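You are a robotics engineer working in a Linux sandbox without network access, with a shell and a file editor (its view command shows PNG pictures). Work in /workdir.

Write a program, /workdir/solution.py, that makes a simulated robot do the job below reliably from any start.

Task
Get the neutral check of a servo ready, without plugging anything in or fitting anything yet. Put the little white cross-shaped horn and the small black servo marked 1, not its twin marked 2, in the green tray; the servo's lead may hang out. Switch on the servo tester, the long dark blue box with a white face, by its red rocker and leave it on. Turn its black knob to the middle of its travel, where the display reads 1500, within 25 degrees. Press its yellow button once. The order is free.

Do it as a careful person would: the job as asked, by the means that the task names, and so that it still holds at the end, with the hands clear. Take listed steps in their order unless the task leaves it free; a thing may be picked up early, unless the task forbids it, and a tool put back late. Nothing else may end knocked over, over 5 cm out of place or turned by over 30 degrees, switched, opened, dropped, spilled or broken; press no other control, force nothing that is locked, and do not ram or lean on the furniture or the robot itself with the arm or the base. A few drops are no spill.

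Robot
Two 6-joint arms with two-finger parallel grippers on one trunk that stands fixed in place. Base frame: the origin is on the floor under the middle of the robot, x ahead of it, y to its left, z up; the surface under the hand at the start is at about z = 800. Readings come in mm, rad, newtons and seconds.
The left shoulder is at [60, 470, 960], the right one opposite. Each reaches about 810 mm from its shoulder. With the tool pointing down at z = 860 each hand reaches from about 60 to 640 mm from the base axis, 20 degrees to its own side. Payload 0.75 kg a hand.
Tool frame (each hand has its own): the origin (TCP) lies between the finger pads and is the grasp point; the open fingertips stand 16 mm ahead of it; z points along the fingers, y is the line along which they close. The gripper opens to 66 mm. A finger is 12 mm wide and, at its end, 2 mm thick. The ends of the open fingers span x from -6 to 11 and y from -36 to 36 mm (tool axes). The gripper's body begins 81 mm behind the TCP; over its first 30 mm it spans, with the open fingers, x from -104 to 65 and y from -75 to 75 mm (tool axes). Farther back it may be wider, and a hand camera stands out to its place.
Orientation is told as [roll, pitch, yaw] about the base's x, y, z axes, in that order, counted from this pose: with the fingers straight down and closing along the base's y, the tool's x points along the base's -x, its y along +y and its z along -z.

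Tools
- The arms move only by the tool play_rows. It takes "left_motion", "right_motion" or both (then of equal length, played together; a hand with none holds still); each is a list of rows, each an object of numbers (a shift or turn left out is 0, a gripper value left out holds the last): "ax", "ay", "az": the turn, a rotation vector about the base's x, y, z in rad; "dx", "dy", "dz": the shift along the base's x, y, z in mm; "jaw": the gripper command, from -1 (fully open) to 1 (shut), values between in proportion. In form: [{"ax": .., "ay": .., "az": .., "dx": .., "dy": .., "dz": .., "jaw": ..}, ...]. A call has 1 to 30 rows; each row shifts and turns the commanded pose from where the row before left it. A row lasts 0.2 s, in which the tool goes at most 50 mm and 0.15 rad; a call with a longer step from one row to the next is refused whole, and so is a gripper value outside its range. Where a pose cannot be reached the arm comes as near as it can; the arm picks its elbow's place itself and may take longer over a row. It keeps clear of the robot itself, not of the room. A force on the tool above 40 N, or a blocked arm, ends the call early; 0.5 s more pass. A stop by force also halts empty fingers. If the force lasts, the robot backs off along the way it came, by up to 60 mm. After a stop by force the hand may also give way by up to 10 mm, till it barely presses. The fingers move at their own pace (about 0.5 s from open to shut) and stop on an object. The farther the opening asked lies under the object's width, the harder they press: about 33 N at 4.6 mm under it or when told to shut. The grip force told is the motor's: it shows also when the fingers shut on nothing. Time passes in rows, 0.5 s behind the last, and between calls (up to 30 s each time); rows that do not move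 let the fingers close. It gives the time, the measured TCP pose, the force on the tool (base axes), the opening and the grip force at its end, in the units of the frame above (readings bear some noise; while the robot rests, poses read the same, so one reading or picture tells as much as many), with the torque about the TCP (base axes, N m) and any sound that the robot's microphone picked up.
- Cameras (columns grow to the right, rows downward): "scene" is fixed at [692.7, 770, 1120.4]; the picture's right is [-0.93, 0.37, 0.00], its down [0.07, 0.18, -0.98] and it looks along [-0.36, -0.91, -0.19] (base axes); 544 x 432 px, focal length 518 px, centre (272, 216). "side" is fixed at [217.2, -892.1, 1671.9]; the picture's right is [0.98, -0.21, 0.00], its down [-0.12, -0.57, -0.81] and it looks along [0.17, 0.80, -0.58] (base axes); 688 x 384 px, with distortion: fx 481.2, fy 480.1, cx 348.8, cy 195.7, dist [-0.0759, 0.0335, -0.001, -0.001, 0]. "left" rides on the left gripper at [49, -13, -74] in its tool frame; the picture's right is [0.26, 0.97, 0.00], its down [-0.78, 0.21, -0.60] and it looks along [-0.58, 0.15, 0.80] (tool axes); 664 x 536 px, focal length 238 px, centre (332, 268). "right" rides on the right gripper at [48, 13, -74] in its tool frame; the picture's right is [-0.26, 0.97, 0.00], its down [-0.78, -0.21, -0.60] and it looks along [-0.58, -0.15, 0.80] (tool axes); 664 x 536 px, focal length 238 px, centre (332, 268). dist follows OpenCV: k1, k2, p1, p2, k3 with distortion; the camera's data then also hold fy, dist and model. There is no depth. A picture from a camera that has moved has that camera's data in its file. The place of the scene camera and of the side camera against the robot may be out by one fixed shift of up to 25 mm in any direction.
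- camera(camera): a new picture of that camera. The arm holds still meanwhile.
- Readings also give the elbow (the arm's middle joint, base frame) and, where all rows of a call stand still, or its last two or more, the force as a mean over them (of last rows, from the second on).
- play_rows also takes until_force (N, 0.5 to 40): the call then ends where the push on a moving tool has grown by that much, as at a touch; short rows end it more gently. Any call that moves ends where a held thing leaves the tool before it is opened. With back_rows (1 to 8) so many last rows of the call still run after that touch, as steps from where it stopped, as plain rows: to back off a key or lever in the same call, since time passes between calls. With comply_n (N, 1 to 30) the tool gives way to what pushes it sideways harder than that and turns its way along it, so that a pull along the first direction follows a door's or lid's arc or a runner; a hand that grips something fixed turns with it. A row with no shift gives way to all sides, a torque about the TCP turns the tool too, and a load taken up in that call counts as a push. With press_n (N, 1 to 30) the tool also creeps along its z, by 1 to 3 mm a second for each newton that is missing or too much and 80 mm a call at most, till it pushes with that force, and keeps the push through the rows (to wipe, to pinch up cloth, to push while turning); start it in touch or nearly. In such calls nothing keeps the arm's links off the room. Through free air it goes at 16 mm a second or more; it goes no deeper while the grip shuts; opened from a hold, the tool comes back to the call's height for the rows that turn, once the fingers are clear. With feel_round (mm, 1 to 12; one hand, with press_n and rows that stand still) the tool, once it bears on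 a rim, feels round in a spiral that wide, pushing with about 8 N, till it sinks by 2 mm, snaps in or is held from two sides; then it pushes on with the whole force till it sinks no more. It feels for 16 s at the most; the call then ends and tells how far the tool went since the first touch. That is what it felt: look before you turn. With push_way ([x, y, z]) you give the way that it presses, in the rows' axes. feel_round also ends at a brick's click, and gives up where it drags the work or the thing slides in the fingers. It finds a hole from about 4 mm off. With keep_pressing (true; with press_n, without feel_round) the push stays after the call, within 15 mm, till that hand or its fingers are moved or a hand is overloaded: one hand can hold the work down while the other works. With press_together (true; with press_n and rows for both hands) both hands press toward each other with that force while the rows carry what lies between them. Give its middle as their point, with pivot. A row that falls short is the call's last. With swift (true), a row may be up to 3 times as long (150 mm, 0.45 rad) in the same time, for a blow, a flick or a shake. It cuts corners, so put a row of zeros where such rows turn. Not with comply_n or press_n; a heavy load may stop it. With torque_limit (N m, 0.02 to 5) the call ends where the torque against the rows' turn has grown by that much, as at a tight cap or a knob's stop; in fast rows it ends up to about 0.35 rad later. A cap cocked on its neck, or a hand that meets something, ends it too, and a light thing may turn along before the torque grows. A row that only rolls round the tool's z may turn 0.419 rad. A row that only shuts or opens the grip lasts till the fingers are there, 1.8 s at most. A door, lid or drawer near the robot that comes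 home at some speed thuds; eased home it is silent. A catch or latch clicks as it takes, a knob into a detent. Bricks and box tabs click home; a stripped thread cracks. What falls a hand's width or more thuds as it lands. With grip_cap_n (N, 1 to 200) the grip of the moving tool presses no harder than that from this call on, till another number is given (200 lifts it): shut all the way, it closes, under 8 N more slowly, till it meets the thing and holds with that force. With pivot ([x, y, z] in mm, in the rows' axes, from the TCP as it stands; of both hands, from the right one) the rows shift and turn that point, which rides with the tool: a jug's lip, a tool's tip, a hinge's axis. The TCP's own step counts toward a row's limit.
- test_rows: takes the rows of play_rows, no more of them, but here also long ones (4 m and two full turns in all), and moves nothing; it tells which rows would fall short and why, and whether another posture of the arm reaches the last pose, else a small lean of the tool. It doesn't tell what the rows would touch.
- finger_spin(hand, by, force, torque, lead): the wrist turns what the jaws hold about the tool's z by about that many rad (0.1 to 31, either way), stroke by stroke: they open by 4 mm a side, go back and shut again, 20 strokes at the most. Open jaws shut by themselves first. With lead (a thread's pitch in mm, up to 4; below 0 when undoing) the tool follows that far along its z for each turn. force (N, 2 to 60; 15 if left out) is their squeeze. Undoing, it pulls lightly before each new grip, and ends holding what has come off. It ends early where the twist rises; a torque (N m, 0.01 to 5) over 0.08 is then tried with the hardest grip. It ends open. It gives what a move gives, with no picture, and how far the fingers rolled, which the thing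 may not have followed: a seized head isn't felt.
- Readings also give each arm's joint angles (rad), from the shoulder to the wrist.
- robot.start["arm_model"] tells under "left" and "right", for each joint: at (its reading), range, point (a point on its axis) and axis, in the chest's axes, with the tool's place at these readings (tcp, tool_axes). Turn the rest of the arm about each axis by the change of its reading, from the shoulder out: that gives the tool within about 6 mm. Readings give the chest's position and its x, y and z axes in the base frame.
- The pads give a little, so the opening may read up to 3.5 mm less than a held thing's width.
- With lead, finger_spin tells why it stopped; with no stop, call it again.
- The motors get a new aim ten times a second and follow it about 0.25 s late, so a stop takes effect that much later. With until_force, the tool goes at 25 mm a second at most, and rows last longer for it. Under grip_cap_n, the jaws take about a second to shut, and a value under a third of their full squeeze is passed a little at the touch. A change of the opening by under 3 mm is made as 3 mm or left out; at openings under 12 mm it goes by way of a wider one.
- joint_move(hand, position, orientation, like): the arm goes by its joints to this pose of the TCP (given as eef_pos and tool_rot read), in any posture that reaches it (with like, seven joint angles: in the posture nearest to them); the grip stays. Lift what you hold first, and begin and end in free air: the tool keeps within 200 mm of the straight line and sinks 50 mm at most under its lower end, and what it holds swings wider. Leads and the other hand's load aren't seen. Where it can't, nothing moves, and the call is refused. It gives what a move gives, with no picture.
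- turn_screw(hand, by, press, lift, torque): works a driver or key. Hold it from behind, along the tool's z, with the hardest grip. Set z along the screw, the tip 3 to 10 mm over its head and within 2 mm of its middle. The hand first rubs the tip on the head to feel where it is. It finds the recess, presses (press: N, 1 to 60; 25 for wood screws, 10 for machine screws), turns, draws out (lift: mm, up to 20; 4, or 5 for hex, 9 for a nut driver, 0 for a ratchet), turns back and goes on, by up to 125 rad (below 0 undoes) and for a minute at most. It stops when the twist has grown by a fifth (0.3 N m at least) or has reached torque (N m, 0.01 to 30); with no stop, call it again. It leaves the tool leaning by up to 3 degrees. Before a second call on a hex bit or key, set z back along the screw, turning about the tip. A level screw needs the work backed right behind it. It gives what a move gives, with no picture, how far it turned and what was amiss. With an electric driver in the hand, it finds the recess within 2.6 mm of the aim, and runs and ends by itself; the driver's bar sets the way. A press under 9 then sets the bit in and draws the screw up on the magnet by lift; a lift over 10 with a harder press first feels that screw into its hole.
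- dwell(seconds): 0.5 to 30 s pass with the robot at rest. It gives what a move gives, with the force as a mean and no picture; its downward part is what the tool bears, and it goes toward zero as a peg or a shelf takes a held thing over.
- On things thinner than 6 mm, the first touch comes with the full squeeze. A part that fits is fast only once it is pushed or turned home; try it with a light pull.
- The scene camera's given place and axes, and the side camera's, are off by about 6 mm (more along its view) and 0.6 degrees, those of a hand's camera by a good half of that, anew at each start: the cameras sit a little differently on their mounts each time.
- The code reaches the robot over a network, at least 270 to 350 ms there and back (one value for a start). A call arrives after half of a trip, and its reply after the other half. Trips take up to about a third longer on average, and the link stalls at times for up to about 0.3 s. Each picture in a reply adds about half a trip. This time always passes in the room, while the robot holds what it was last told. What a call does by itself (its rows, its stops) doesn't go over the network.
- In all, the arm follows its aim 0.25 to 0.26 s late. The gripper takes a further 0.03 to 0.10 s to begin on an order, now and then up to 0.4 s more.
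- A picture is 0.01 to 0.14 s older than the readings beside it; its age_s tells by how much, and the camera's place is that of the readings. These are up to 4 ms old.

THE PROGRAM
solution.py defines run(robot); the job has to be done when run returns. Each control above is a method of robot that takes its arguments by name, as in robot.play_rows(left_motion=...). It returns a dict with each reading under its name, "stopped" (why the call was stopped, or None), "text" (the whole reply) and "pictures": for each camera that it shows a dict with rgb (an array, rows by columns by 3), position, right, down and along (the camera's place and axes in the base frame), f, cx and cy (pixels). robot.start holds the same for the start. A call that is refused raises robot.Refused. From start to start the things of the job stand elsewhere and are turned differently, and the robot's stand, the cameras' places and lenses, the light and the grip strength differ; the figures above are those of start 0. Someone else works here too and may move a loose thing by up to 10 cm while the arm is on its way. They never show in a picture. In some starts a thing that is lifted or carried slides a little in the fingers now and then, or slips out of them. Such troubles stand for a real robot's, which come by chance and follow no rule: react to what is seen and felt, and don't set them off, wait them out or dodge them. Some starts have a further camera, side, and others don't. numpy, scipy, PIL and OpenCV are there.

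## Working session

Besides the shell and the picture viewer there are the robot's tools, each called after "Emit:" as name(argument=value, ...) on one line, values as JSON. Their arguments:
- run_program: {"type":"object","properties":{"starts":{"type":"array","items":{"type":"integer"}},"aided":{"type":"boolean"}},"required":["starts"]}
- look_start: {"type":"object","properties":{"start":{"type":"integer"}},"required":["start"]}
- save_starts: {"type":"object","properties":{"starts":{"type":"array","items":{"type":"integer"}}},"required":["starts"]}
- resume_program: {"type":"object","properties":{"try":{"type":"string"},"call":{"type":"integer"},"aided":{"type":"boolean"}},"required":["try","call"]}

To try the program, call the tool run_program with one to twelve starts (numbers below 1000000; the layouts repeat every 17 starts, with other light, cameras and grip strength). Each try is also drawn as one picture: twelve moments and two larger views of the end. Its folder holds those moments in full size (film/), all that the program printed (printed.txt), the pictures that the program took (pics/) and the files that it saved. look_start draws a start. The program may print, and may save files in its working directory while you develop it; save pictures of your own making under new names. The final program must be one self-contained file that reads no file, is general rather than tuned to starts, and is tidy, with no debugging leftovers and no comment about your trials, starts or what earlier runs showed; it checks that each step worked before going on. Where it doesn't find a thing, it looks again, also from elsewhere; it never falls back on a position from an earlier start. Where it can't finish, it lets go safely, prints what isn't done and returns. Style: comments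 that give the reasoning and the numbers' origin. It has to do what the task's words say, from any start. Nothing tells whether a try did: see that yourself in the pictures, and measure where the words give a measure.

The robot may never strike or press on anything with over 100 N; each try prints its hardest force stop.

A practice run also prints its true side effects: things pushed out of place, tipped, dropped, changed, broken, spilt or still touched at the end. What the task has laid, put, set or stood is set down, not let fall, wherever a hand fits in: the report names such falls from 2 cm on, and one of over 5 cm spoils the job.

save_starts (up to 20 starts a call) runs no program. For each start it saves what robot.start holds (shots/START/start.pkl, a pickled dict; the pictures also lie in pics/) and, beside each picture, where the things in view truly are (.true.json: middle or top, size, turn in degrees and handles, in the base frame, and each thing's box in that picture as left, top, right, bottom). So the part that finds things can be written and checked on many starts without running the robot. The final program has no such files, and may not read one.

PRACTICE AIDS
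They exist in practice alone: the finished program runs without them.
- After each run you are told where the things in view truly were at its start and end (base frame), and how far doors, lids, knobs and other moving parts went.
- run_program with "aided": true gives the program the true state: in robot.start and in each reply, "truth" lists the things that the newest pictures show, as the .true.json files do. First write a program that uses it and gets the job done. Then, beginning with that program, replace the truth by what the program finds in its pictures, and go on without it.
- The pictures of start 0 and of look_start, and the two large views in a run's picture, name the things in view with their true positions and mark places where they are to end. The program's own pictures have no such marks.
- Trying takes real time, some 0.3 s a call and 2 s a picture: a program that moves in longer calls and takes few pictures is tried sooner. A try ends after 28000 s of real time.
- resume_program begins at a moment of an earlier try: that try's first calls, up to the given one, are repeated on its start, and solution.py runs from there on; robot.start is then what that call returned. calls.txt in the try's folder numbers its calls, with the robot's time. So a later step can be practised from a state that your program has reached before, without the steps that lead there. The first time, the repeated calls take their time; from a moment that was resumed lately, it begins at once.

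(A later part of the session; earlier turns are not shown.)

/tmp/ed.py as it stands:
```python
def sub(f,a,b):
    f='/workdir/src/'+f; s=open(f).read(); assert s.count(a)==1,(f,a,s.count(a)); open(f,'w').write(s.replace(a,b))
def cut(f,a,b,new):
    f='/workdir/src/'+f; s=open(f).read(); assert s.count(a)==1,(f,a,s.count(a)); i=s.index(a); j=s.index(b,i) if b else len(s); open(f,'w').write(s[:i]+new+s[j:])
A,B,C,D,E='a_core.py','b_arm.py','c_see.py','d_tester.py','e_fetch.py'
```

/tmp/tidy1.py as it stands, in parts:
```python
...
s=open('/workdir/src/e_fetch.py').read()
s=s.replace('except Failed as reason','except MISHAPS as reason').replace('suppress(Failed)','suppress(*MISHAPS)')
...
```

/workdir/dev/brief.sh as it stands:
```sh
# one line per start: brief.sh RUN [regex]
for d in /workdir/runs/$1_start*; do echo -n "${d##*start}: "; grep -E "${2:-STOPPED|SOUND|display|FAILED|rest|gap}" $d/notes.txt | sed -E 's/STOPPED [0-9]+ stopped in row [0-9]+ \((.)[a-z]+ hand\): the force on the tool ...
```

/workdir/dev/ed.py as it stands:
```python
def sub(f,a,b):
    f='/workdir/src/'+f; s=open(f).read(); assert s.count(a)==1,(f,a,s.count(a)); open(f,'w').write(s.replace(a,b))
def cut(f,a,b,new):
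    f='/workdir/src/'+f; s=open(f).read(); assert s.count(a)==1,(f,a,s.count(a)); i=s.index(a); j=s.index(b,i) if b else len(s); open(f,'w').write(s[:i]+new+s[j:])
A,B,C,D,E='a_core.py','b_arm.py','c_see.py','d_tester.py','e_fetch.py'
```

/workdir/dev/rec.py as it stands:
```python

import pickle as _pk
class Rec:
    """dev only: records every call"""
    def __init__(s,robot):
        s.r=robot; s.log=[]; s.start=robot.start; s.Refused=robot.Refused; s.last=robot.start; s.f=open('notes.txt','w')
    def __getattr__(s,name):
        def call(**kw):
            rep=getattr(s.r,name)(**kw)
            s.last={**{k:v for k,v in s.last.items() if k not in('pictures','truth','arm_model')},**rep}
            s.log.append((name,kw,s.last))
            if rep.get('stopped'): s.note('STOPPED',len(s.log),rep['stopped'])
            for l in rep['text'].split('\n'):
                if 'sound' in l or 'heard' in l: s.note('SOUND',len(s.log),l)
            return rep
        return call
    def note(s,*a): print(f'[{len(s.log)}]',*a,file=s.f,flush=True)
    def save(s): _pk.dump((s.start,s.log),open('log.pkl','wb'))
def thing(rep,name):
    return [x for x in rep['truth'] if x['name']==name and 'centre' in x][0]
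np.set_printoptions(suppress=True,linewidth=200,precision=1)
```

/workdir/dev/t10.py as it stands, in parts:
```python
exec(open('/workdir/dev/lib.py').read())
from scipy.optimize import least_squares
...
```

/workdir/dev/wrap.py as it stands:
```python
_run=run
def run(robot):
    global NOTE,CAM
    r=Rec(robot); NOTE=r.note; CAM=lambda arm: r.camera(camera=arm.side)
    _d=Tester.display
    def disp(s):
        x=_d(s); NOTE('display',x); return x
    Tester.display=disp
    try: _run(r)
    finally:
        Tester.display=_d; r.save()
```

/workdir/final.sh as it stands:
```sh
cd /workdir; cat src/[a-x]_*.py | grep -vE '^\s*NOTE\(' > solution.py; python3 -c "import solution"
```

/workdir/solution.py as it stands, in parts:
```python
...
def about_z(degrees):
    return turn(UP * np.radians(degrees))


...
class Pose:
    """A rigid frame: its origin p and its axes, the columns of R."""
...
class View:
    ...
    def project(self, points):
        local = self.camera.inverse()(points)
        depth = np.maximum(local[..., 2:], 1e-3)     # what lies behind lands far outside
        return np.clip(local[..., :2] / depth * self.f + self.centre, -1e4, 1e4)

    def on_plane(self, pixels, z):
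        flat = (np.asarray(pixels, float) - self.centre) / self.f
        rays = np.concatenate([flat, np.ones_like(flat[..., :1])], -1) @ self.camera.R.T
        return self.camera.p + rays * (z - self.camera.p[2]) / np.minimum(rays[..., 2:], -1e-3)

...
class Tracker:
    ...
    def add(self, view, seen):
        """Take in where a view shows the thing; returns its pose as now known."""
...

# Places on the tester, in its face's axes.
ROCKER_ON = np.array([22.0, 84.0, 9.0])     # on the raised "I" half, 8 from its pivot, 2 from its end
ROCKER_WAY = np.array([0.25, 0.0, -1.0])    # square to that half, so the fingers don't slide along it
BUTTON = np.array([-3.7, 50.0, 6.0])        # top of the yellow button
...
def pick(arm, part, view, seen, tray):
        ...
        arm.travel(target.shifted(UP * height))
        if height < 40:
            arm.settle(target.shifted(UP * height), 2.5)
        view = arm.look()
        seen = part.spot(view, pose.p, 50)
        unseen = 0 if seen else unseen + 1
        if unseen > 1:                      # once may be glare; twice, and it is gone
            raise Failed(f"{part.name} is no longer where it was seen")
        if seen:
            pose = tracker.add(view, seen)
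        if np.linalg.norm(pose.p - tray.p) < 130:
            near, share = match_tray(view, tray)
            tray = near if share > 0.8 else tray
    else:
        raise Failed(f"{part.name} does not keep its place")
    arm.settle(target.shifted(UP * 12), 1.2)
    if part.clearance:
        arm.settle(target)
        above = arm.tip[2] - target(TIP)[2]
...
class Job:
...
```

```bash
cd /workdir && cat > dev/fault2.py <<'EOF'

# dev only: emulates things that are moved while the arm is on its way
Job.work_tester=lambda s: []
_init,_locate,_set=Job.__init__,Job.locate,Job.set_in_tray
def _i(s,robot):
    _init(s,robot); s.rng=np.random.default_rng(int(s.first_views[0].rgb.sum())); s.done=set()
def _shift(s,p,ok):
    for _ in range(500):
        d=about_z(s.rng.uniform(0,360))@[s.rng.uniform(20,100),0,0]
        if ok(p+d): return d
    return np.zeros(3)
def _l(s,arm,part):
    view,seen=_locate(s,arm,part)
    if seen is None or part in s.done: return view,seen
    s.done.add(part)
    if part is Horn: d=_shift(s,seen.p,lambda q: 270<q[0]<430 and q[1]<370 and np.linalg.norm(q-s.tray.p)>120)
    else: d=_shift(s,seen.p,lambda q: 570<q[0]<640 and q[1]<seen.p[1]-15)
    fake=Pose(seen.p+d,about_z(s.rng.uniform(-20,20))@seen.R); left=[int(s.rng.integers(0,4 if part is Horn else 2))]; real=part.spot
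    NOTE('FAULT',part.name,d,'after',left[0])
    def spot(view,near,radius):
        if left[0]>0:
            left[0]-=1
            if left[0]==0: part.spot=staticmethod(real)
            return Pose(view.on_plane(view.project(fake.p),part.pattern.height),fake.R)
    if left[0]: part.spot=staticmethod(spot)
    s.last_seen[part]=fake.p
    return view,fake
def _s(s,arm,spots,sure):
    key=('tray',s.in_hand[0])
    if key not in s.done:
        s.done.add(key)
        d=_shift(s,s.tray.p,lambda q: 280<q[0]<400 and -100<q[1]<200); a=s.rng.uniform(-25,25)
        s.tray=Pose(s.tray.p+d,about_z(a)@s.tray.R); NOTE('FAULT tray',d,round(a))
    return _set(s,arm,spots,sure)
Job.__init__,Job.locate,Job.set_in_tray=_i,_l,_s
EOF
cat src/[a-x]_*.py dev/rec.py dev/fault2.py dev/wrap.py > solution.py; python3 -c "import solution"
```

```text
(no output)
```

Emit:
run_program(starts=[93,94,96,100,102,87])

```text
start 93: the program ran to its end; ended at 322 s after 182 calls; force stops 0; side effects: none; picture: runs/021_start93/film.png
truly, at the start (base frame, mm): cross servo horn middle [353.0, 356.0, 802.0], turned -31.0 degrees; passed parts tray top [393.0, 120.0, 803.0], turned -21.0 degrees; number one micro servo middle [637.0, -100.0, 806.0], turned -40.0 degrees; passed parts tray middle [393.0, 120.0, 811.0], turned -21.0 degrees; tester power switch middle [684.0, 289.0, 830.0], turned to -0.0 degrees (shut 0.0, open 24.0); pulse knob middle [687.0, 145.0, 833.0], turned to 67.5 degrees (shut 0.0, open 270.0); centre button middle [666.0, 255.0, 830.0], slid to -0.0 (shut 0.0, open 2.0); power bank middle [511.0, -63.0, 807.0], turned -84.0 degrees; brass standoff middle [497.0, 183.0, 802.0], turned -50.0 degrees; servo holder middle [535.0,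 260.0, 808.0], turned -90.0 degrees; cable tie middle [516.0, -185.0, 802.0], turned 91.0 degrees; battery pack middle [535.0, 400.0, 829.0], turned -80.0 degrees; motor wire middle [571.0, -61.0, 803.0]; motor wire middle [577.0, -59.0, 804.0]; big speed controller middle [585.0, -21.0, 805.0], turned -63.0 degrees; small nylon gear middle [350.0, 500.0, 804.0], turned -90.0 degrees
truly, at the end (base frame, mm): cross servo horn middle [359.0, 151.0, 806.0], turned -53.0 degrees; passed parts tray top [394.0, 119.0, 803.0], turned -21.0 degrees; number one micro servo middle [431.0, 115.0, 813.0], turned -36.0 degrees; passed parts tray middle [394.0, 119.0, 811.0], turned -21.0 degrees; tester power switch middle [684.0, 289.0, 830.0], turned to -0.0 degrees (shut 0.0, open 24.0); pulse knob middle [687.0, 145.0, 833.0], turned to 67.5 degrees (shut 0.0, open 270.0); centre button middle [666.0, 255.0, 830.0], slid to -0.0 (shut 0.0, open 2.0); small nylon gear middle [350.0, 500.0, 804.0], turned -90.0 degrees; battery pack middle [508.0, 458.0, 807.0], turned -104.0 degrees; battery pack middle [535.0, 400.0, 829.0], turned -80.0 degrees; splitter board middle [515.0, -325.0, 804.0], turned -102.0 degrees; servo holder middle [535.0, 260.0, 808.0], turned -90.0 degrees; battery pack middle [544.0, 540.0, 807.0], turned -81.0 degrees; parts scale tare button middle [504.0, 620.0, 819.0], slid to -0.0 (shut 0.0, open 2.0); splitter board middle [590.0, -400.0, 804.0], turned -82.0 degrees; cable tie middle [516.0, -185.0, 802.0], turned 91.0 degrees
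truly, parts that move: tester power switch turns from 0 (shut) to 24 (open) degrees: -0 at the start, -0 to -0 on the way, -0 at the end; pulse knob turns from 0 (shut) to 270 (open) degrees: 67.5 at the start, 67.5 to 67.5 on the way, 67.5 at the end; centre button slides from 0 (shut) to 2 (open) mm: -0 at the start, -0 to -0 on the way, -0 at the end; sweep button slides from 0 (shut) to 2 (open) mm: -0 at the start, -0 to -0 on the way, -0 at the end; parts scale tare button slides from 0 (shut) to 2 (open) mm: -0 at the start, -0 to -0 on the way, -0 at the end; store button slides from 0 (shut) to 2 (open) mm: -0 at the start, -0 to -0 on the way, -0 at the end; charge button slides from 0 (shut) to 2 (open) mm: -0 at the start, -0 to -0 on the way, -0 at the end; number two servo shaft turns from -90 (shut) to 90 (open) degrees: 20 at the start, 20 to 20 on the way, 20 at the end
The neutral check is ready.

start 94: the program ran to its end; ended at 265 s after 155 calls; force stops 0; side effects: none; picture: runs/021_start94/film.png
truly, at the start (base frame, mm): cross servo horn middle [396.0, 291.0, 802.0], turned 90.0 degrees; passed parts tray top [304.0, 130.0, 803.0], turned -61.0 degrees; number one micro servo middle [637.0, -150.0, 806.0], turned -40.0 degrees; passed parts tray middle [304.0, 130.0, 811.0], turned -61.0 degrees; tester power switch middle [684.0, 239.0, 830.0], turned to -0.0 degrees (shut 0.0, open 24.0); pulse knob middle [687.0, 95.0, 833.0], turned to 67.5 degrees (shut 0.0, open 270.0); centre button middle [666.0, 205.0, 830.0], slid to -0.0 (shut 0.0, open 2.0); small nylon gear middle [350.0, 450.0, 804.0], turned -90.0 degrees; power bank middle [511.0, -113.0, 807.0], turned -84.0 degrees; brass standoff middle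 [497.0, 133.0, 802.0], turned -50.0 degrees; battery pack middle [535.0, 350.0, 829.0], turned -80.0 degrees; battery pack middle [508.0, 408.0, 807.0], turned -104.0 degrees; servo holder middle [535.0, 210.0, 808.0], turned -90.0 degrees; motor wire middle [571.0, -111.0, 803.0]; big speed controller middle [585.0, -71.0, 805.0], turned -63.0 degrees; motor wire middle [577.0, -109.0, 804.0]
truly, at the end (base frame, mm): cross servo horn middle [266.0, 160.0, 806.0], turned 125.0 degrees; passed parts tray top [304.0, 130.0, 803.0], turned -61.0 degrees; number one micro servo middle [312.0, 137.0, 811.0], turned -24.0 degrees; passed parts tray middle [304.0, 130.0, 811.0], turned -61.0 degrees; tester power switch middle [684.0, 239.0, 830.0], turned to -0.0 degrees (shut 0.0, open 24.0); pulse knob middle [687.0, 95.0, 833.0], turned to 67.5 degrees (shut 0.0, open 270.0); centre button middle [666.0, 205.0, 830.0], slid to -0.0 (shut 0.0, open 2.0); small nylon gear middle [350.0, 450.0, 804.0], turned -90.0 degrees; battery pack middle [508.0, 408.0, 807.0], turned -104.0 degrees; splitter board middle [515.0, -375.0, 804.0], turned -102.0 degrees; battery pack middle [535.0, 350.0, 829.0], turned -80.0 degrees; battery pack middle [544.0, 490.0, 807.0], turned -81.0 degrees; cable tie middle [516.0, -235.0, 802.0], turned 91.0 degrees; number one servo plug middle [334.0, 137.0, 805.0], turned 88.0 degrees; splitter board middle [590.0, -450.0, 804.0], turned -82.0 degrees; servo lead middle [316.0, 90.0, 817.0]
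truly, parts that move: tester power switch turns from 0 (shut) to 24 (open) degrees: -0 at the start, -0 to -0 on the way, -0 at the end; pulse knob turns from 0 (shut) to 270 (open) degrees: 67.5 at the start, 67.5 to 67.5 on the way, 67.5 at the end; centre button slides from 0 (shut) to 2 (open) mm: -0 at the start, -0 to -0 on the way, -0 at the end; sweep button slides from 0 (shut) to 2 (open) mm: -0 at the start, -0 to -0 on the way, -0 at the end; parts scale tare button slides from 0 (shut) to 2 (open) mm: -0 at the start, -0 to -0 on the way, -0 at the end; number two servo shaft turns from -90 (shut) to 90 (open) degrees: 20 at the start, 20 to 20 on the way, 20 at the end
The neutral check is ready.

start 96: the program ran to its end; ended at 353 s after 196 calls; force stops 0; side effects: none; picture: runs/021_start96/film.png
truly, at the start (base frame, mm): cross servo horn middle [406.0, 276.0, 802.0], turned -150.0 degrees; passed parts tray top [363.0, -27.0, 803.0], turned 19.0 degrees; number one micro servo middle [637.0, -150.0, 806.0], turned -40.0 degrees; passed parts tray middle [363.0, -27.0, 811.0], turned 19.0 degrees; tester power switch middle [684.0, 239.0, 830.0], turned to -0.0 degrees (shut 0.0, open 24.0); pulse knob middle [687.0, 95.0, 833.0], turned to 67.5 degrees (shut 0.0, open 270.0); centre button middle [666.0, 205.0, 830.0], slid to -0.0 (shut 0.0, open 2.0); battery pack middle [535.0, 350.0, 829.0], turned -80.0 degrees; battery pack middle [508.0, 408.0, 807.0], turned -104.0 degrees; small nylon gear middle [350.0, 450.0, 804.0], turned -90.0 degrees; servo holder middle [535.0, 210.0, 808.0], turned -90.0 degrees; brass standoff middle [497.0, 133.0, 802.0], turned -50.0 degrees; power bank middle [511.0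, -113.0, 807.0], turned -85.0 degrees; battery pack middle [544.0, 489.0, 807.0], turned -81.0 degrees; store button middle [634.0, 407.0, 828.0], slid to -0.0 (shut 0.0, open 2.0); charge button middle [634.0, 439.0, 828.0], slid to -0.0 (shut 0.0, open 2.0)
truly, at the end (base frame, mm): cross servo horn middle [318.0, -27.0, 806.0], turned 120.0 degrees; passed parts tray top [367.0, -26.0, 803.0], turned 19.0 degrees; number one micro servo middle [395.0, -10.0, 811.0], turned -37.0 degrees; passed parts tray middle [367.0, -26.0, 811.0], turned 19.0 degrees; tester power switch middle [684.0, 239.0, 830.0], turned to -0.0 degrees (shut 0.0, open 24.0); pulse knob middle [687.0, 95.0, 833.0], turned to 67.5 degrees (shut 0.0, open 270.0); centre button middle [666.0, 205.0, 830.0], slid to -0.0 (shut 0.0, open 2.0); small nylon gear middle [350.0, 450.0, 804.0], turned -90.0 degrees; battery pack middle [508.0, 408.0, 807.0], turned -104.0 degrees; splitter board middle [515.0, -375.0, 804.0], turned -102.0 degrees; battery pack middle [535.0, 350.0, 829.0], turned -80.0 degrees; battery pack middle [544.0, 489.0, 807.0], turned -81.0 degrees; cable tie middle [516.0, -235.0, 802.0], turned 91.0 degrees; splitter board middle [590.0, -450.0, 804.0], turned -82.0 degrees; servo holder middle [535.0, 210.0, 808.0], turned -90.0 degrees; servo lead middle [567.0, -213.0, 803.0]
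truly, parts that move: tester power switch turns from 0 (shut) to 24 (open) degrees: -0 at the start, -0 to -0 on the way, -0 at the end; pulse knob turns from 0 (shut) to 270 (open) degrees: 67.5 at the start, 67.5 to 67.5 on the way, 67.5 at the end; centre button slides from 0 (shut) to 2 (open) mm: -0 at the start, -0 to -0 on the way, -0 at the end; store button slides from 0 (shut) to 2 (open) mm: -0 at the start, -0 to -0 on the way, -0 at the end; charge button slides from 0 (shut) to 2 (open) mm: -0 at the start, -0 to -0 on the way, -0 at the end; sweep button slides from 0 (shut) to 2 (open) mm: -0 at the start, -0 to -0 on the way, -0 at the end; parts scale tare button slides from 0 (shut) to 2 (open) mm: -0 at the start, -0 to -0 on the way, -0 at the end; number two servo shaft turns from -90 (shut) to 90 (open) degrees: 20 at the start, 20 to 20 on the way, 20 at the end
The neutral check is ready.

start 100: the program ran to its end; ended at 296 s after 166 calls; force stops 0; side effects: none; picture: runs/021_start100/film.png
truly, at the start (base frame, mm): cross servo horn middle [415.0, 64.0, 802.0], turned -104.0 degrees; passed parts tray top [302.0, 25.0, 803.0], turned -129.0 degrees; number one micro servo middle [637.0, -150.0, 806.0], turned -40.0 degrees; passed parts tray middle [302.0, 25.0, 811.0], turned -129.0 degrees; tester power switch middle [684.0, 239.0, 830.0], turned to -0.0 degrees (shut 0.0, open 24.0); pulse knob middle [687.0, 95.0, 833.0], turned to 67.5 degrees (shut 0.0, open 270.0); centre button middle [666.0, 205.0, 830.0], slid to -0.0 (shut 0.0, open 2.0); brass standoff middle [497.0, 133.0, 802.0], turned -50.0 degrees; power bank middle [511.0, -113.0, 807.0], turned -84.0 degrees; servo holder middle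 [535.0, 210.0, 808.0], turned -90.0 degrees; cable tie middle [516.0, -235.0, 802.0], turned 91.0 degrees; battery pack middle [535.0, 350.0, 829.0], turned -80.0 degrees; motor wire middle [571.0, -111.0, 803.0]; motor wire middle [577.0, -109.0, 804.0]; small nylon gear middle [350.0, 450.0, 804.0], turned -90.0 degrees; big speed controller middle [585.0, -71.0, 805.0], turned -63.0 degrees
truly, at the end (base frame, mm): cross servo horn middle [318.0, 69.0, 806.0], turned -91.0 degrees; passed parts tray top [303.0, 24.0, 803.0], turned -129.0 degrees; number one micro servo middle [285.0, 18.0, 810.0], turned -23.0 degrees; passed parts tray middle [303.0, 24.0, 811.0], turned -129.0 degrees; tester power switch middle [684.0, 239.0, 830.0], turned to -0.0 degrees (shut 0.0, open 24.0); pulse knob middle [687.0, 95.0, 833.0], turned to 67.5 degrees (shut 0.0, open 270.0); centre button middle [666.0, 205.0, 830.0], slid to -0.0 (shut 0.0, open 2.0); small nylon gear middle [350.0, 450.0, 804.0], turned -90.0 degrees; battery pack middle [508.0, 408.0, 807.0], turned -104.0 degrees; splitter board middle [515.0, -375.0, 804.0], turned -102.0 degrees; battery pack middle [535.0, 350.0, 829.0], turned -80.0 degrees; parts scale tare button middle [504.0, 570.0, 819.0], slid to -0.0 (shut 0.0, open 2.0); battery pack middle [544.0, 490.0, 807.0], turned -81.0 degrees; cable tie middle [516.0, -235.0, 802.0], turned 91.0 degrees; splitter board middle [590.0, -450.0, 804.0], turned -82.0 degrees; servo holder middle [535.0, 210.0, 808.0], turned -90.0 degrees
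truly, parts that move: tester power switch turns from 0 (shut) to 24 (open) degrees: -0 at the start, -0 to -0 on the way, -0 at the end; pulse knob turns from 0 (shut) to 270 (open) degrees: 67.5 at the start, 67.5 to 67.5 on the way, 67.5 at the end; centre button slides from 0 (shut) to 2 (open) mm: -0 at the start, -0 to -0 on the way, -0 at the end; sweep button slides from 0 (shut) to 2 (open) mm: -0 at the start, -0 to -0 on the way, -0 at the end; parts scale tare button slides from 0 (shut) to 2 (open) mm: -0 at the start, -0 to -0 on the way, -0 at the end; number two servo shaft turns from -90 (shut) to 90 (open) degrees: 20 at the start, 20 to 20 on the way, 20 at the end
The neutral check is ready.

start 102: the program ran to its end; ended at 333 s after 185 calls; force stops 0; side effects: none; picture: runs/021_start102/film.png
truly, at the start (base frame, mm): cross servo horn middle [388.0, 211.0, 802.0], turned 4.0 degrees; passed parts tray top [345.0, -86.0, 803.0], turned -139.0 degrees; number one micro servo middle [637.0, -150.0, 806.0], turned -40.0 degrees; passed parts tray middle [345.0, -86.0, 811.0], turned -139.0 degrees; tester power switch middle [684.0, 239.0, 830.0], turned to -0.0 degrees (shut 0.0, open 24.0); pulse knob middle [687.0, 95.0, 833.0], turned to 67.5 degrees (shut 0.0, open 270.0); centre button middle [666.0, 205.0, 830.0], slid to -0.0 (shut 0.0, open 2.0); power bank middle [511.0, -113.0, 807.0], turned -84.0 degrees; battery pack middle [535.0, 350.0, 829.0], turned -80.0 degrees; small nylon gear middle [350.0, 450.0, 804.0], turned -90.0 degrees; servo holder middle [535.0, 210.0, 808.0], turned -90.0 degrees; brass standoff middle [497.0, 133.0, 802.0], turned -50.0 degrees; battery pack middle [508.0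, 408.0, 807.0], turned -104.0 degrees; cable tie middle [516.0, -235.0, 802.0], turned 91.0 degrees; motor wire middle [571.0, -111.0, 803.0]; motor wire middle [577.0, -109.0, 804.0]
truly, at the end (base frame, mm): cross servo horn middle [372.0, -46.0, 806.0], turned -56.0 degrees; passed parts tray top [349.0, -89.0, 803.0], turned -139.0 degrees; number one micro servo middle [361.0, -94.0, 810.0], turned -41.0 degrees; passed parts tray middle [349.0, -89.0, 811.0], turned -139.0 degrees; tester power switch middle [684.0, 239.0, 830.0], turned to -0.0 degrees (shut 0.0, open 24.0); pulse knob middle [687.0, 95.0, 833.0], turned to 67.5 degrees (shut 0.0, open 270.0); centre button middle [666.0, 205.0, 830.0], slid to -0.0 (shut 0.0, open 2.0); small nylon gear middle [350.0, 450.0, 804.0], turned -90.0 degrees; battery pack middle [508.0, 408.0, 807.0], turned -104.0 degrees; splitter board middle [515.0, -375.0, 804.0], turned -102.0 degrees; battery pack middle [535.0, 350.0, 829.0], turned -80.0 degrees; parts scale tare button middle [504.0, 570.0, 819.0], slid to -0.0 (shut 0.0, open 2.0); battery pack middle [544.0, 490.0, 807.0], turned -81.0 degrees; servo lead middle [356.0, -133.0, 820.0]; cable tie middle [516.0, -235.0, 802.0], turned 91.0 degrees; splitter board middle [590.0, -450.0, 804.0], turned -82.0 degrees
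truly, parts that move: tester power switch turns from 0 (shut) to 24 (open) degrees: -0 at the start, -0 to -0 on the way, -0 at the end; pulse knob turns from 0 (shut) to 270 (open) degrees: 67.5 at the start, 67.5 to 67.5 on the way, 67.5 at the end; centre button slides from 0 (shut) to 2 (open) mm: -0 at the start, -0 to -0 on the way, -0 at the end; sweep button slides from 0 (shut) to 2 (open) mm: -0 at the start, -0 to -0 on the way, -0 at the end; store button slides from 0 (shut) to 2 (open) mm: -0 at the start, -0 to -0 on the way, -0 at the end; charge button slides from 0 (shut) to 2 (open) mm: -0 at the start, -0 to -0 on the way, -0 at the end; parts scale tare button slides from 0 (shut) to 2 (open) mm: -0 at the start, -0 to -0 on the way, -0 at the end; number two servo shaft turns from -90 (shut) to 90 (open) degrees: 20 at the start, 20 to 20 on the way, 20 at the end
The neutral check is ready.

start 87: the program ran to its end; ended at 325 s after 193 calls; force stops 0; side effects: none; picture: runs/021_start87/film.png
truly, at the start (base frame, mm): cross servo horn middle [357.0, 270.0, 802.0], turned -110.0 degrees; passed parts tray top [391.0, 155.0, 803.0], turned 32.0 degrees; number one micro servo middle [637.0, -100.0, 806.0], turned -40.0 degrees; passed parts tray middle [391.0, 155.0, 811.0], turned 32.0 degrees; tester power switch middle [684.0, 289.0, 830.0], turned to -0.0 degrees (shut 0.0, open 24.0); pulse knob middle [687.0, 145.0, 833.0], turned to 67.5 degrees (shut 0.0, open 270.0); centre button middle [666.0, 255.0, 830.0], slid to -0.0 (shut 0.0, open 2.0); power bank middle [511.0, -63.0, 807.0], turned -84.0 degrees; cable tie middle [516.0, -185.0, 802.0], turned 91.0 degrees; motor wire middle [571.0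, -61.0, 803.0]; motor wire middle [577.0, -59.0, 804.0]; big speed controller middle [585.0, -21.0, 805.0], turned -63.0 degrees; number two micro servo middle [585.0, -102.0, 806.0], turned -39.0 degrees; brass standoff middle [497.0, 183.0, 802.0], turned -50.0 degrees; servo lead middle [567.0, -163.0, 803.0]; small nylon gear middle [350.0, 500.0, 804.0], turned -90.0 degrees
truly, at the end (base frame, mm): cross servo horn middle [347.0, 147.0, 806.0], turned -46.0 degrees; passed parts tray top [393.0, 156.0, 803.0], turned 32.0 degrees; number one micro servo middle [391.0, 144.0, 810.0], turned -31.0 degrees; passed parts tray middle [393.0, 156.0, 811.0], turned 32.0 degrees; tester power switch middle [684.0, 289.0, 830.0], turned to -0.0 degrees (shut 0.0, open 24.0); pulse knob middle [687.0, 145.0, 833.0], turned to 67.5 degrees (shut 0.0, open 270.0); centre button middle [666.0, 255.0, 830.0], slid to -0.0 (shut 0.0, open 2.0); small nylon gear middle [350.0, 500.0, 804.0], turned -90.0 degrees; battery pack middle [508.0, 458.0, 807.0], turned -104.0 degrees; battery pack middle [535.0, 400.0, 829.0], turned -80.0 degrees; splitter board middle [515.0, -325.0, 804.0], turned -102.0 degrees; wire offcut middle [500.0, -511.0, 801.0], turned -80.0 degrees; wire offcut middle [535.0, -531.0, 801.0], turned -30.0 degrees; number one servo plug middle [425.0, 146.0, 818.0], turned 77.0 degrees; servo holder middle [535.0, 260.0, 808.0], turned -90.0 degrees; battery pack middle [544.0, 540.0, 807.0], turned -81.0 degrees
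truly, parts that move: tester power switch turns from 0 (shut) to 24 (open) degrees: -0 at the start, -0 to -0 on the way, -0 at the end; pulse knob turns from 0 (shut) to 270 (open) degrees: 67.5 at the start, 67.5 to 67.5 on the way, 67.5 at the end; centre button slides from 0 (shut) to 2 (open) mm: -0 at the start, -0 to -0 on the way, -0 at the end; sweep button slides from 0 (shut) to 2 (open) mm: -0 at the start, -0 to -0 on the way, -0 at the end; parts scale tare button slides from 0 (shut) to 2 (open) mm: -0 at the start, -0 to -0 on the way, -0 at the end; number two servo shaft turns from -90 (shut) to 90 (open) degrees: 20 at the start, 20 to 20 on the way, 20 at the end
The neutral check is ready.
```

```bash
cd /workdir && cp old/final_a.py solution.py; sh dev/brief.sh 021 'FAULT|FAILED|rest|there|STOP' | cut -c1-900
```

```text
100: [13] FAULT the horn [ 3.8 47.7  0. ] after 0 [35] FAULT tray [16.8 79.   0. ] -7 [39] there 0.83 [-12.7 -81.1   0.6] 9 [39] FAILED the tray is no longer where it was seen [50] there 0.91 [ 1.4  2.  -0.3] 0 [55] rest 3.0 [78] FAULT servo 1 [ -3.9 -67.2   0. ] after 1 [88] FAILED servo 1 is no longer where it was seen [124] FAULT tray [ 16.4 -39.3   0. ] -3 [132] there 0.96 [-22.5  20.7   1. ] 2 [132] FAILED the tray is no longer where it was seen [143] there 0.96 [ 4.3 -5.2  1.2] -1 [145] there 0.97 [ 1.7 -1.7  1.1] 0 [149] rest 4.4 
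102: [15] FAULT the horn [-14.8  71.1   0. ] after 0 [22] FAILED the horn is no longer where it was seen [63] FAULT tray [10.6 41.2  0. ] -18 [68] there 0.94 [-11.4 -44.8  -1.6] 19 [68] FAILED the tray is no longer where it was seen [78] there 0.94 [-1.2  0.1 -0.9] 0 [83] rest 2.6 [108] FAULT servo 1 [ -0.7 -75.6   0. ] after 0 [116] FAILED servo 1 is no longer where it was seen [145] FAULT tray [ 8.7 33.7  0. ] -6 [152] there 0.95 [  2.  -36.9   0.1] 6 [152] FAILED the tray is no longer where it was seen [162] there 0.97 [11.9 -4.2 -0.9] -1 [164] there 0.98 [-2.4  2.8 -4.3] 0 [169] rest 3.1 
87: [14] FAULT the horn [-49.6  -2.7   0. ] after 3 [38] FAILED the fingers missed the horn [78] FAULT tray [-62.4 -58.8   0. ] -14 [82] there 0.96 [67.3 53.1 -0.9] 15 [82] FAILED the tray is no longer where it was seen [93] there 0.93 [ 2.1 -2.5 -1.1] 0 [99] rest 1.2 [124] FAULT servo 1 [-32.3 -39.    0. ] after 1 [151] FAULT tray [-19.2 -50.3   0. ] 14 [158] there 0.91 [ 0.9 40.8  1. ] -12 [158] FAILED the tray is no longer where it was seen [168] there 0.97 [ 1.2 -0.8  2.1] 0 [170] there 0.93 [-4.8 -1.2  1.3] 1 [175] rest 4.9 
93: [16] FAULT the horn [-64.  -48.8   0. ] after 2 [38] FAILED the fingers missed the horn [76] FAULT tray [ 4.8 47.5  0. ] -2 [81] there 0.95 [  1.1 -46.9  -1.8] 2 [81] FAILED the tray is no longer where it was seen [91] there 0.96 [ 1.3  1.6 -1.4] 0 [97] rest 0.5 [119] FAULT servo 1 [  6.3 -26.    0. ] after 0 [138] FAULT tray [-87.4   7.2   0. ] -22 [146] there 0.92 [88.1  1.3  2.6] 23 [146] FAILED the tray is no longer where it was seen [157] there 0.97 [-0.5 -5.8 -1. ] 0 [159] there 0.95 [-0.3  4.2 -4. ] 2 [164] rest 3.7 
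94: [15] FAULT the horn [  6.3 -42.1   0. ] after 1 [43] FAULT tray [68.5 -5.7  0. ] 13 [47] there 0.98 [-69.9   5.3   0.3] -13 [47] FAILED the tray is no longer where it was seen [56] there 0.96 [-1.3 -1.6 -0. ] 0 [62] rest 1.5 [86] FAULT servo 1 [-51.  -21.9   0. ] after 0 [112] FAULT tray [ 8.7 21.6  0. ] 2 [120] there 0.97 [-15.2 -19.1  -1.2] -3 [120] FAILED the tray is no longer where it was seen [131] there 0.95 [-5.5  0.5 -0.4] 0 [133] there 0.95 [ 3.  -0.6 -0.3] 1 [137] rest 5.0 
96: [16] FAULT the horn [-49.5  46.9   0. ] after 1 [26] FAILED the horn is no longer where it was seen [68] FAULT tray [-27.1  81.4   0. ] -23 [73] there 0.99 [ 31.9 -86.4  -0.7] 20 [73] FAILED the tray is no longer where it was seen [83] there 0.96 [ 2.4 -1.5  1.2] 0 [88] rest 2.5 [111] FAULT servo 1 [-38.9 -55.2   0. ] after 1 [120] FAILED servo 1 is no longer where it was seen [153] FAULT tray [-80.4   2.2   0. ] 16 [161] there 0.95 [80.5 -4.1  0.5] -16 [161] FAILED the tray is no longer where it was seen [172] there 0.98 [ 0.1 -0.3  0.6] 0 [174] there 0.99 [ 1.5 -0.3  0.5] 0 [179] rest 3.0 
```

```bash
cd /workdir && python3 - <<'EOF'
import sys; sys.path.insert(0,'/workdir/dev')
from ed import *
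sub(D,'''# Places on the tester, in its face's axes.
ROCKER_ON = np.array([20.2, 84.0, 8.6])     # raised "I" half: lever enough from 17.5, its end at 22.5
''','''# Places on the tester, in its face's axes. The rocker's raised "I" half gives too short a lever
# below x = 17.5, and beyond 22.5 the fingers hook over its end.
ROCKER_ON = np.array([20.2, 84.0, 8.6])
''')
sub(E,'''        if seen:
            pose = tracker.add(view, seen)
''','''        if not seen:
            heights = heights or [35]       # never grip blind: look again, from where more shows
        else:
            pose = tracker.add(view, seen)
''')
EOF
grep -hE 'sight .* 15 ' runs/01[2-7]_*/notes.txt | awk '{print $3,$4, ($NF=="None")}' | sort | uniq -c; sh final.sh; cp solution.py old/final_b.py; grep -nE 'NOTE|CAM\(|open\(|pickle|truth' solution.py; awk 'length > 104' solution.py; sed -n '/^def pick/,/^def release/p' solution.py
```

```text
     71 servo 1 0
      1 servo 1 1
     56 the horn 0
      5 the horn 1
def pick(arm, part, view, seen, tray):
    """Home in on a part seen in a view, take it and lift it. Returns the pose that it was taken in."""
    tracker = Tracker(arm, part.pattern.height)
    pose = tracker.add(view, seen)
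    heights, height, unseen, target = [75, 35, 15], 75, 0, None
    for _ in range(10):
        before, (target, opening) = target, choose_grasp(arm, part, pose, tray)
        if target is None:
            raise Failed(f"the fingers cannot get at {part.name}")
        # A great change is made from higher up, where the fingers sweep over things and not into them.
        if before and (np.linalg.norm(target(TIP) - before(TIP)) > 5 + height / 4
                       or np.linalg.norm(turn_between(before.R, target.R)) > 0.5):
            arm.rise(BENCH + 60)
            heights = [55, 30, 15]
        if not heights:
            break
        if abs(arm.gap - opening) > 4:
            arm.grip(opening)
        height = heights.pop(0)
        arm.travel(target.shifted(UP * height))
        if height < 40:
            arm.settle(target.shifted(UP * height), 2.5)
        view = arm.look()
        seen = part.spot(view, pose.p, 50)
        unseen = 0 if seen else unseen + 1
        if unseen > 1:                      # once may be glare; twice, and it is gone
            raise Failed(f"{part.name} is no longer where it was seen")
        if not seen:
            heights = heights or [35]       # never grip blind: look again, from where more shows
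        else:
            pose = tracker.add(view, seen)
        if np.linalg.norm(pose.p - tray.p) < 130:
            near, share = match_tray(view, tray)
            tray = near if share > 0.8 else tray
    else:
        raise Failed(f"{part.name} does not keep its place")
    arm.settle(target.shifted(UP * 12), 1.2)
    if part.clearance:
        arm.settle(target)
        above = arm.tip[2] - target(TIP)[2]
    else:
        above = arm.lower_onto(target)
    if above + part.clearance > part.pattern.height - BENCH + 2:        # higher than its top
        raise Failed(f"the fingers met something above {part.name}")
    arm.grip(0, part.force)
    if not holds(arm, part):
        raise Failed(f"the fingers missed {part.name}")
    taken = arm.pose
    arm.rise(BENCH + 35, 15)
    if not holds(arm, part):
        raise Failed(f"{part.name} did not come up")
    return taken


def release(arm):
```

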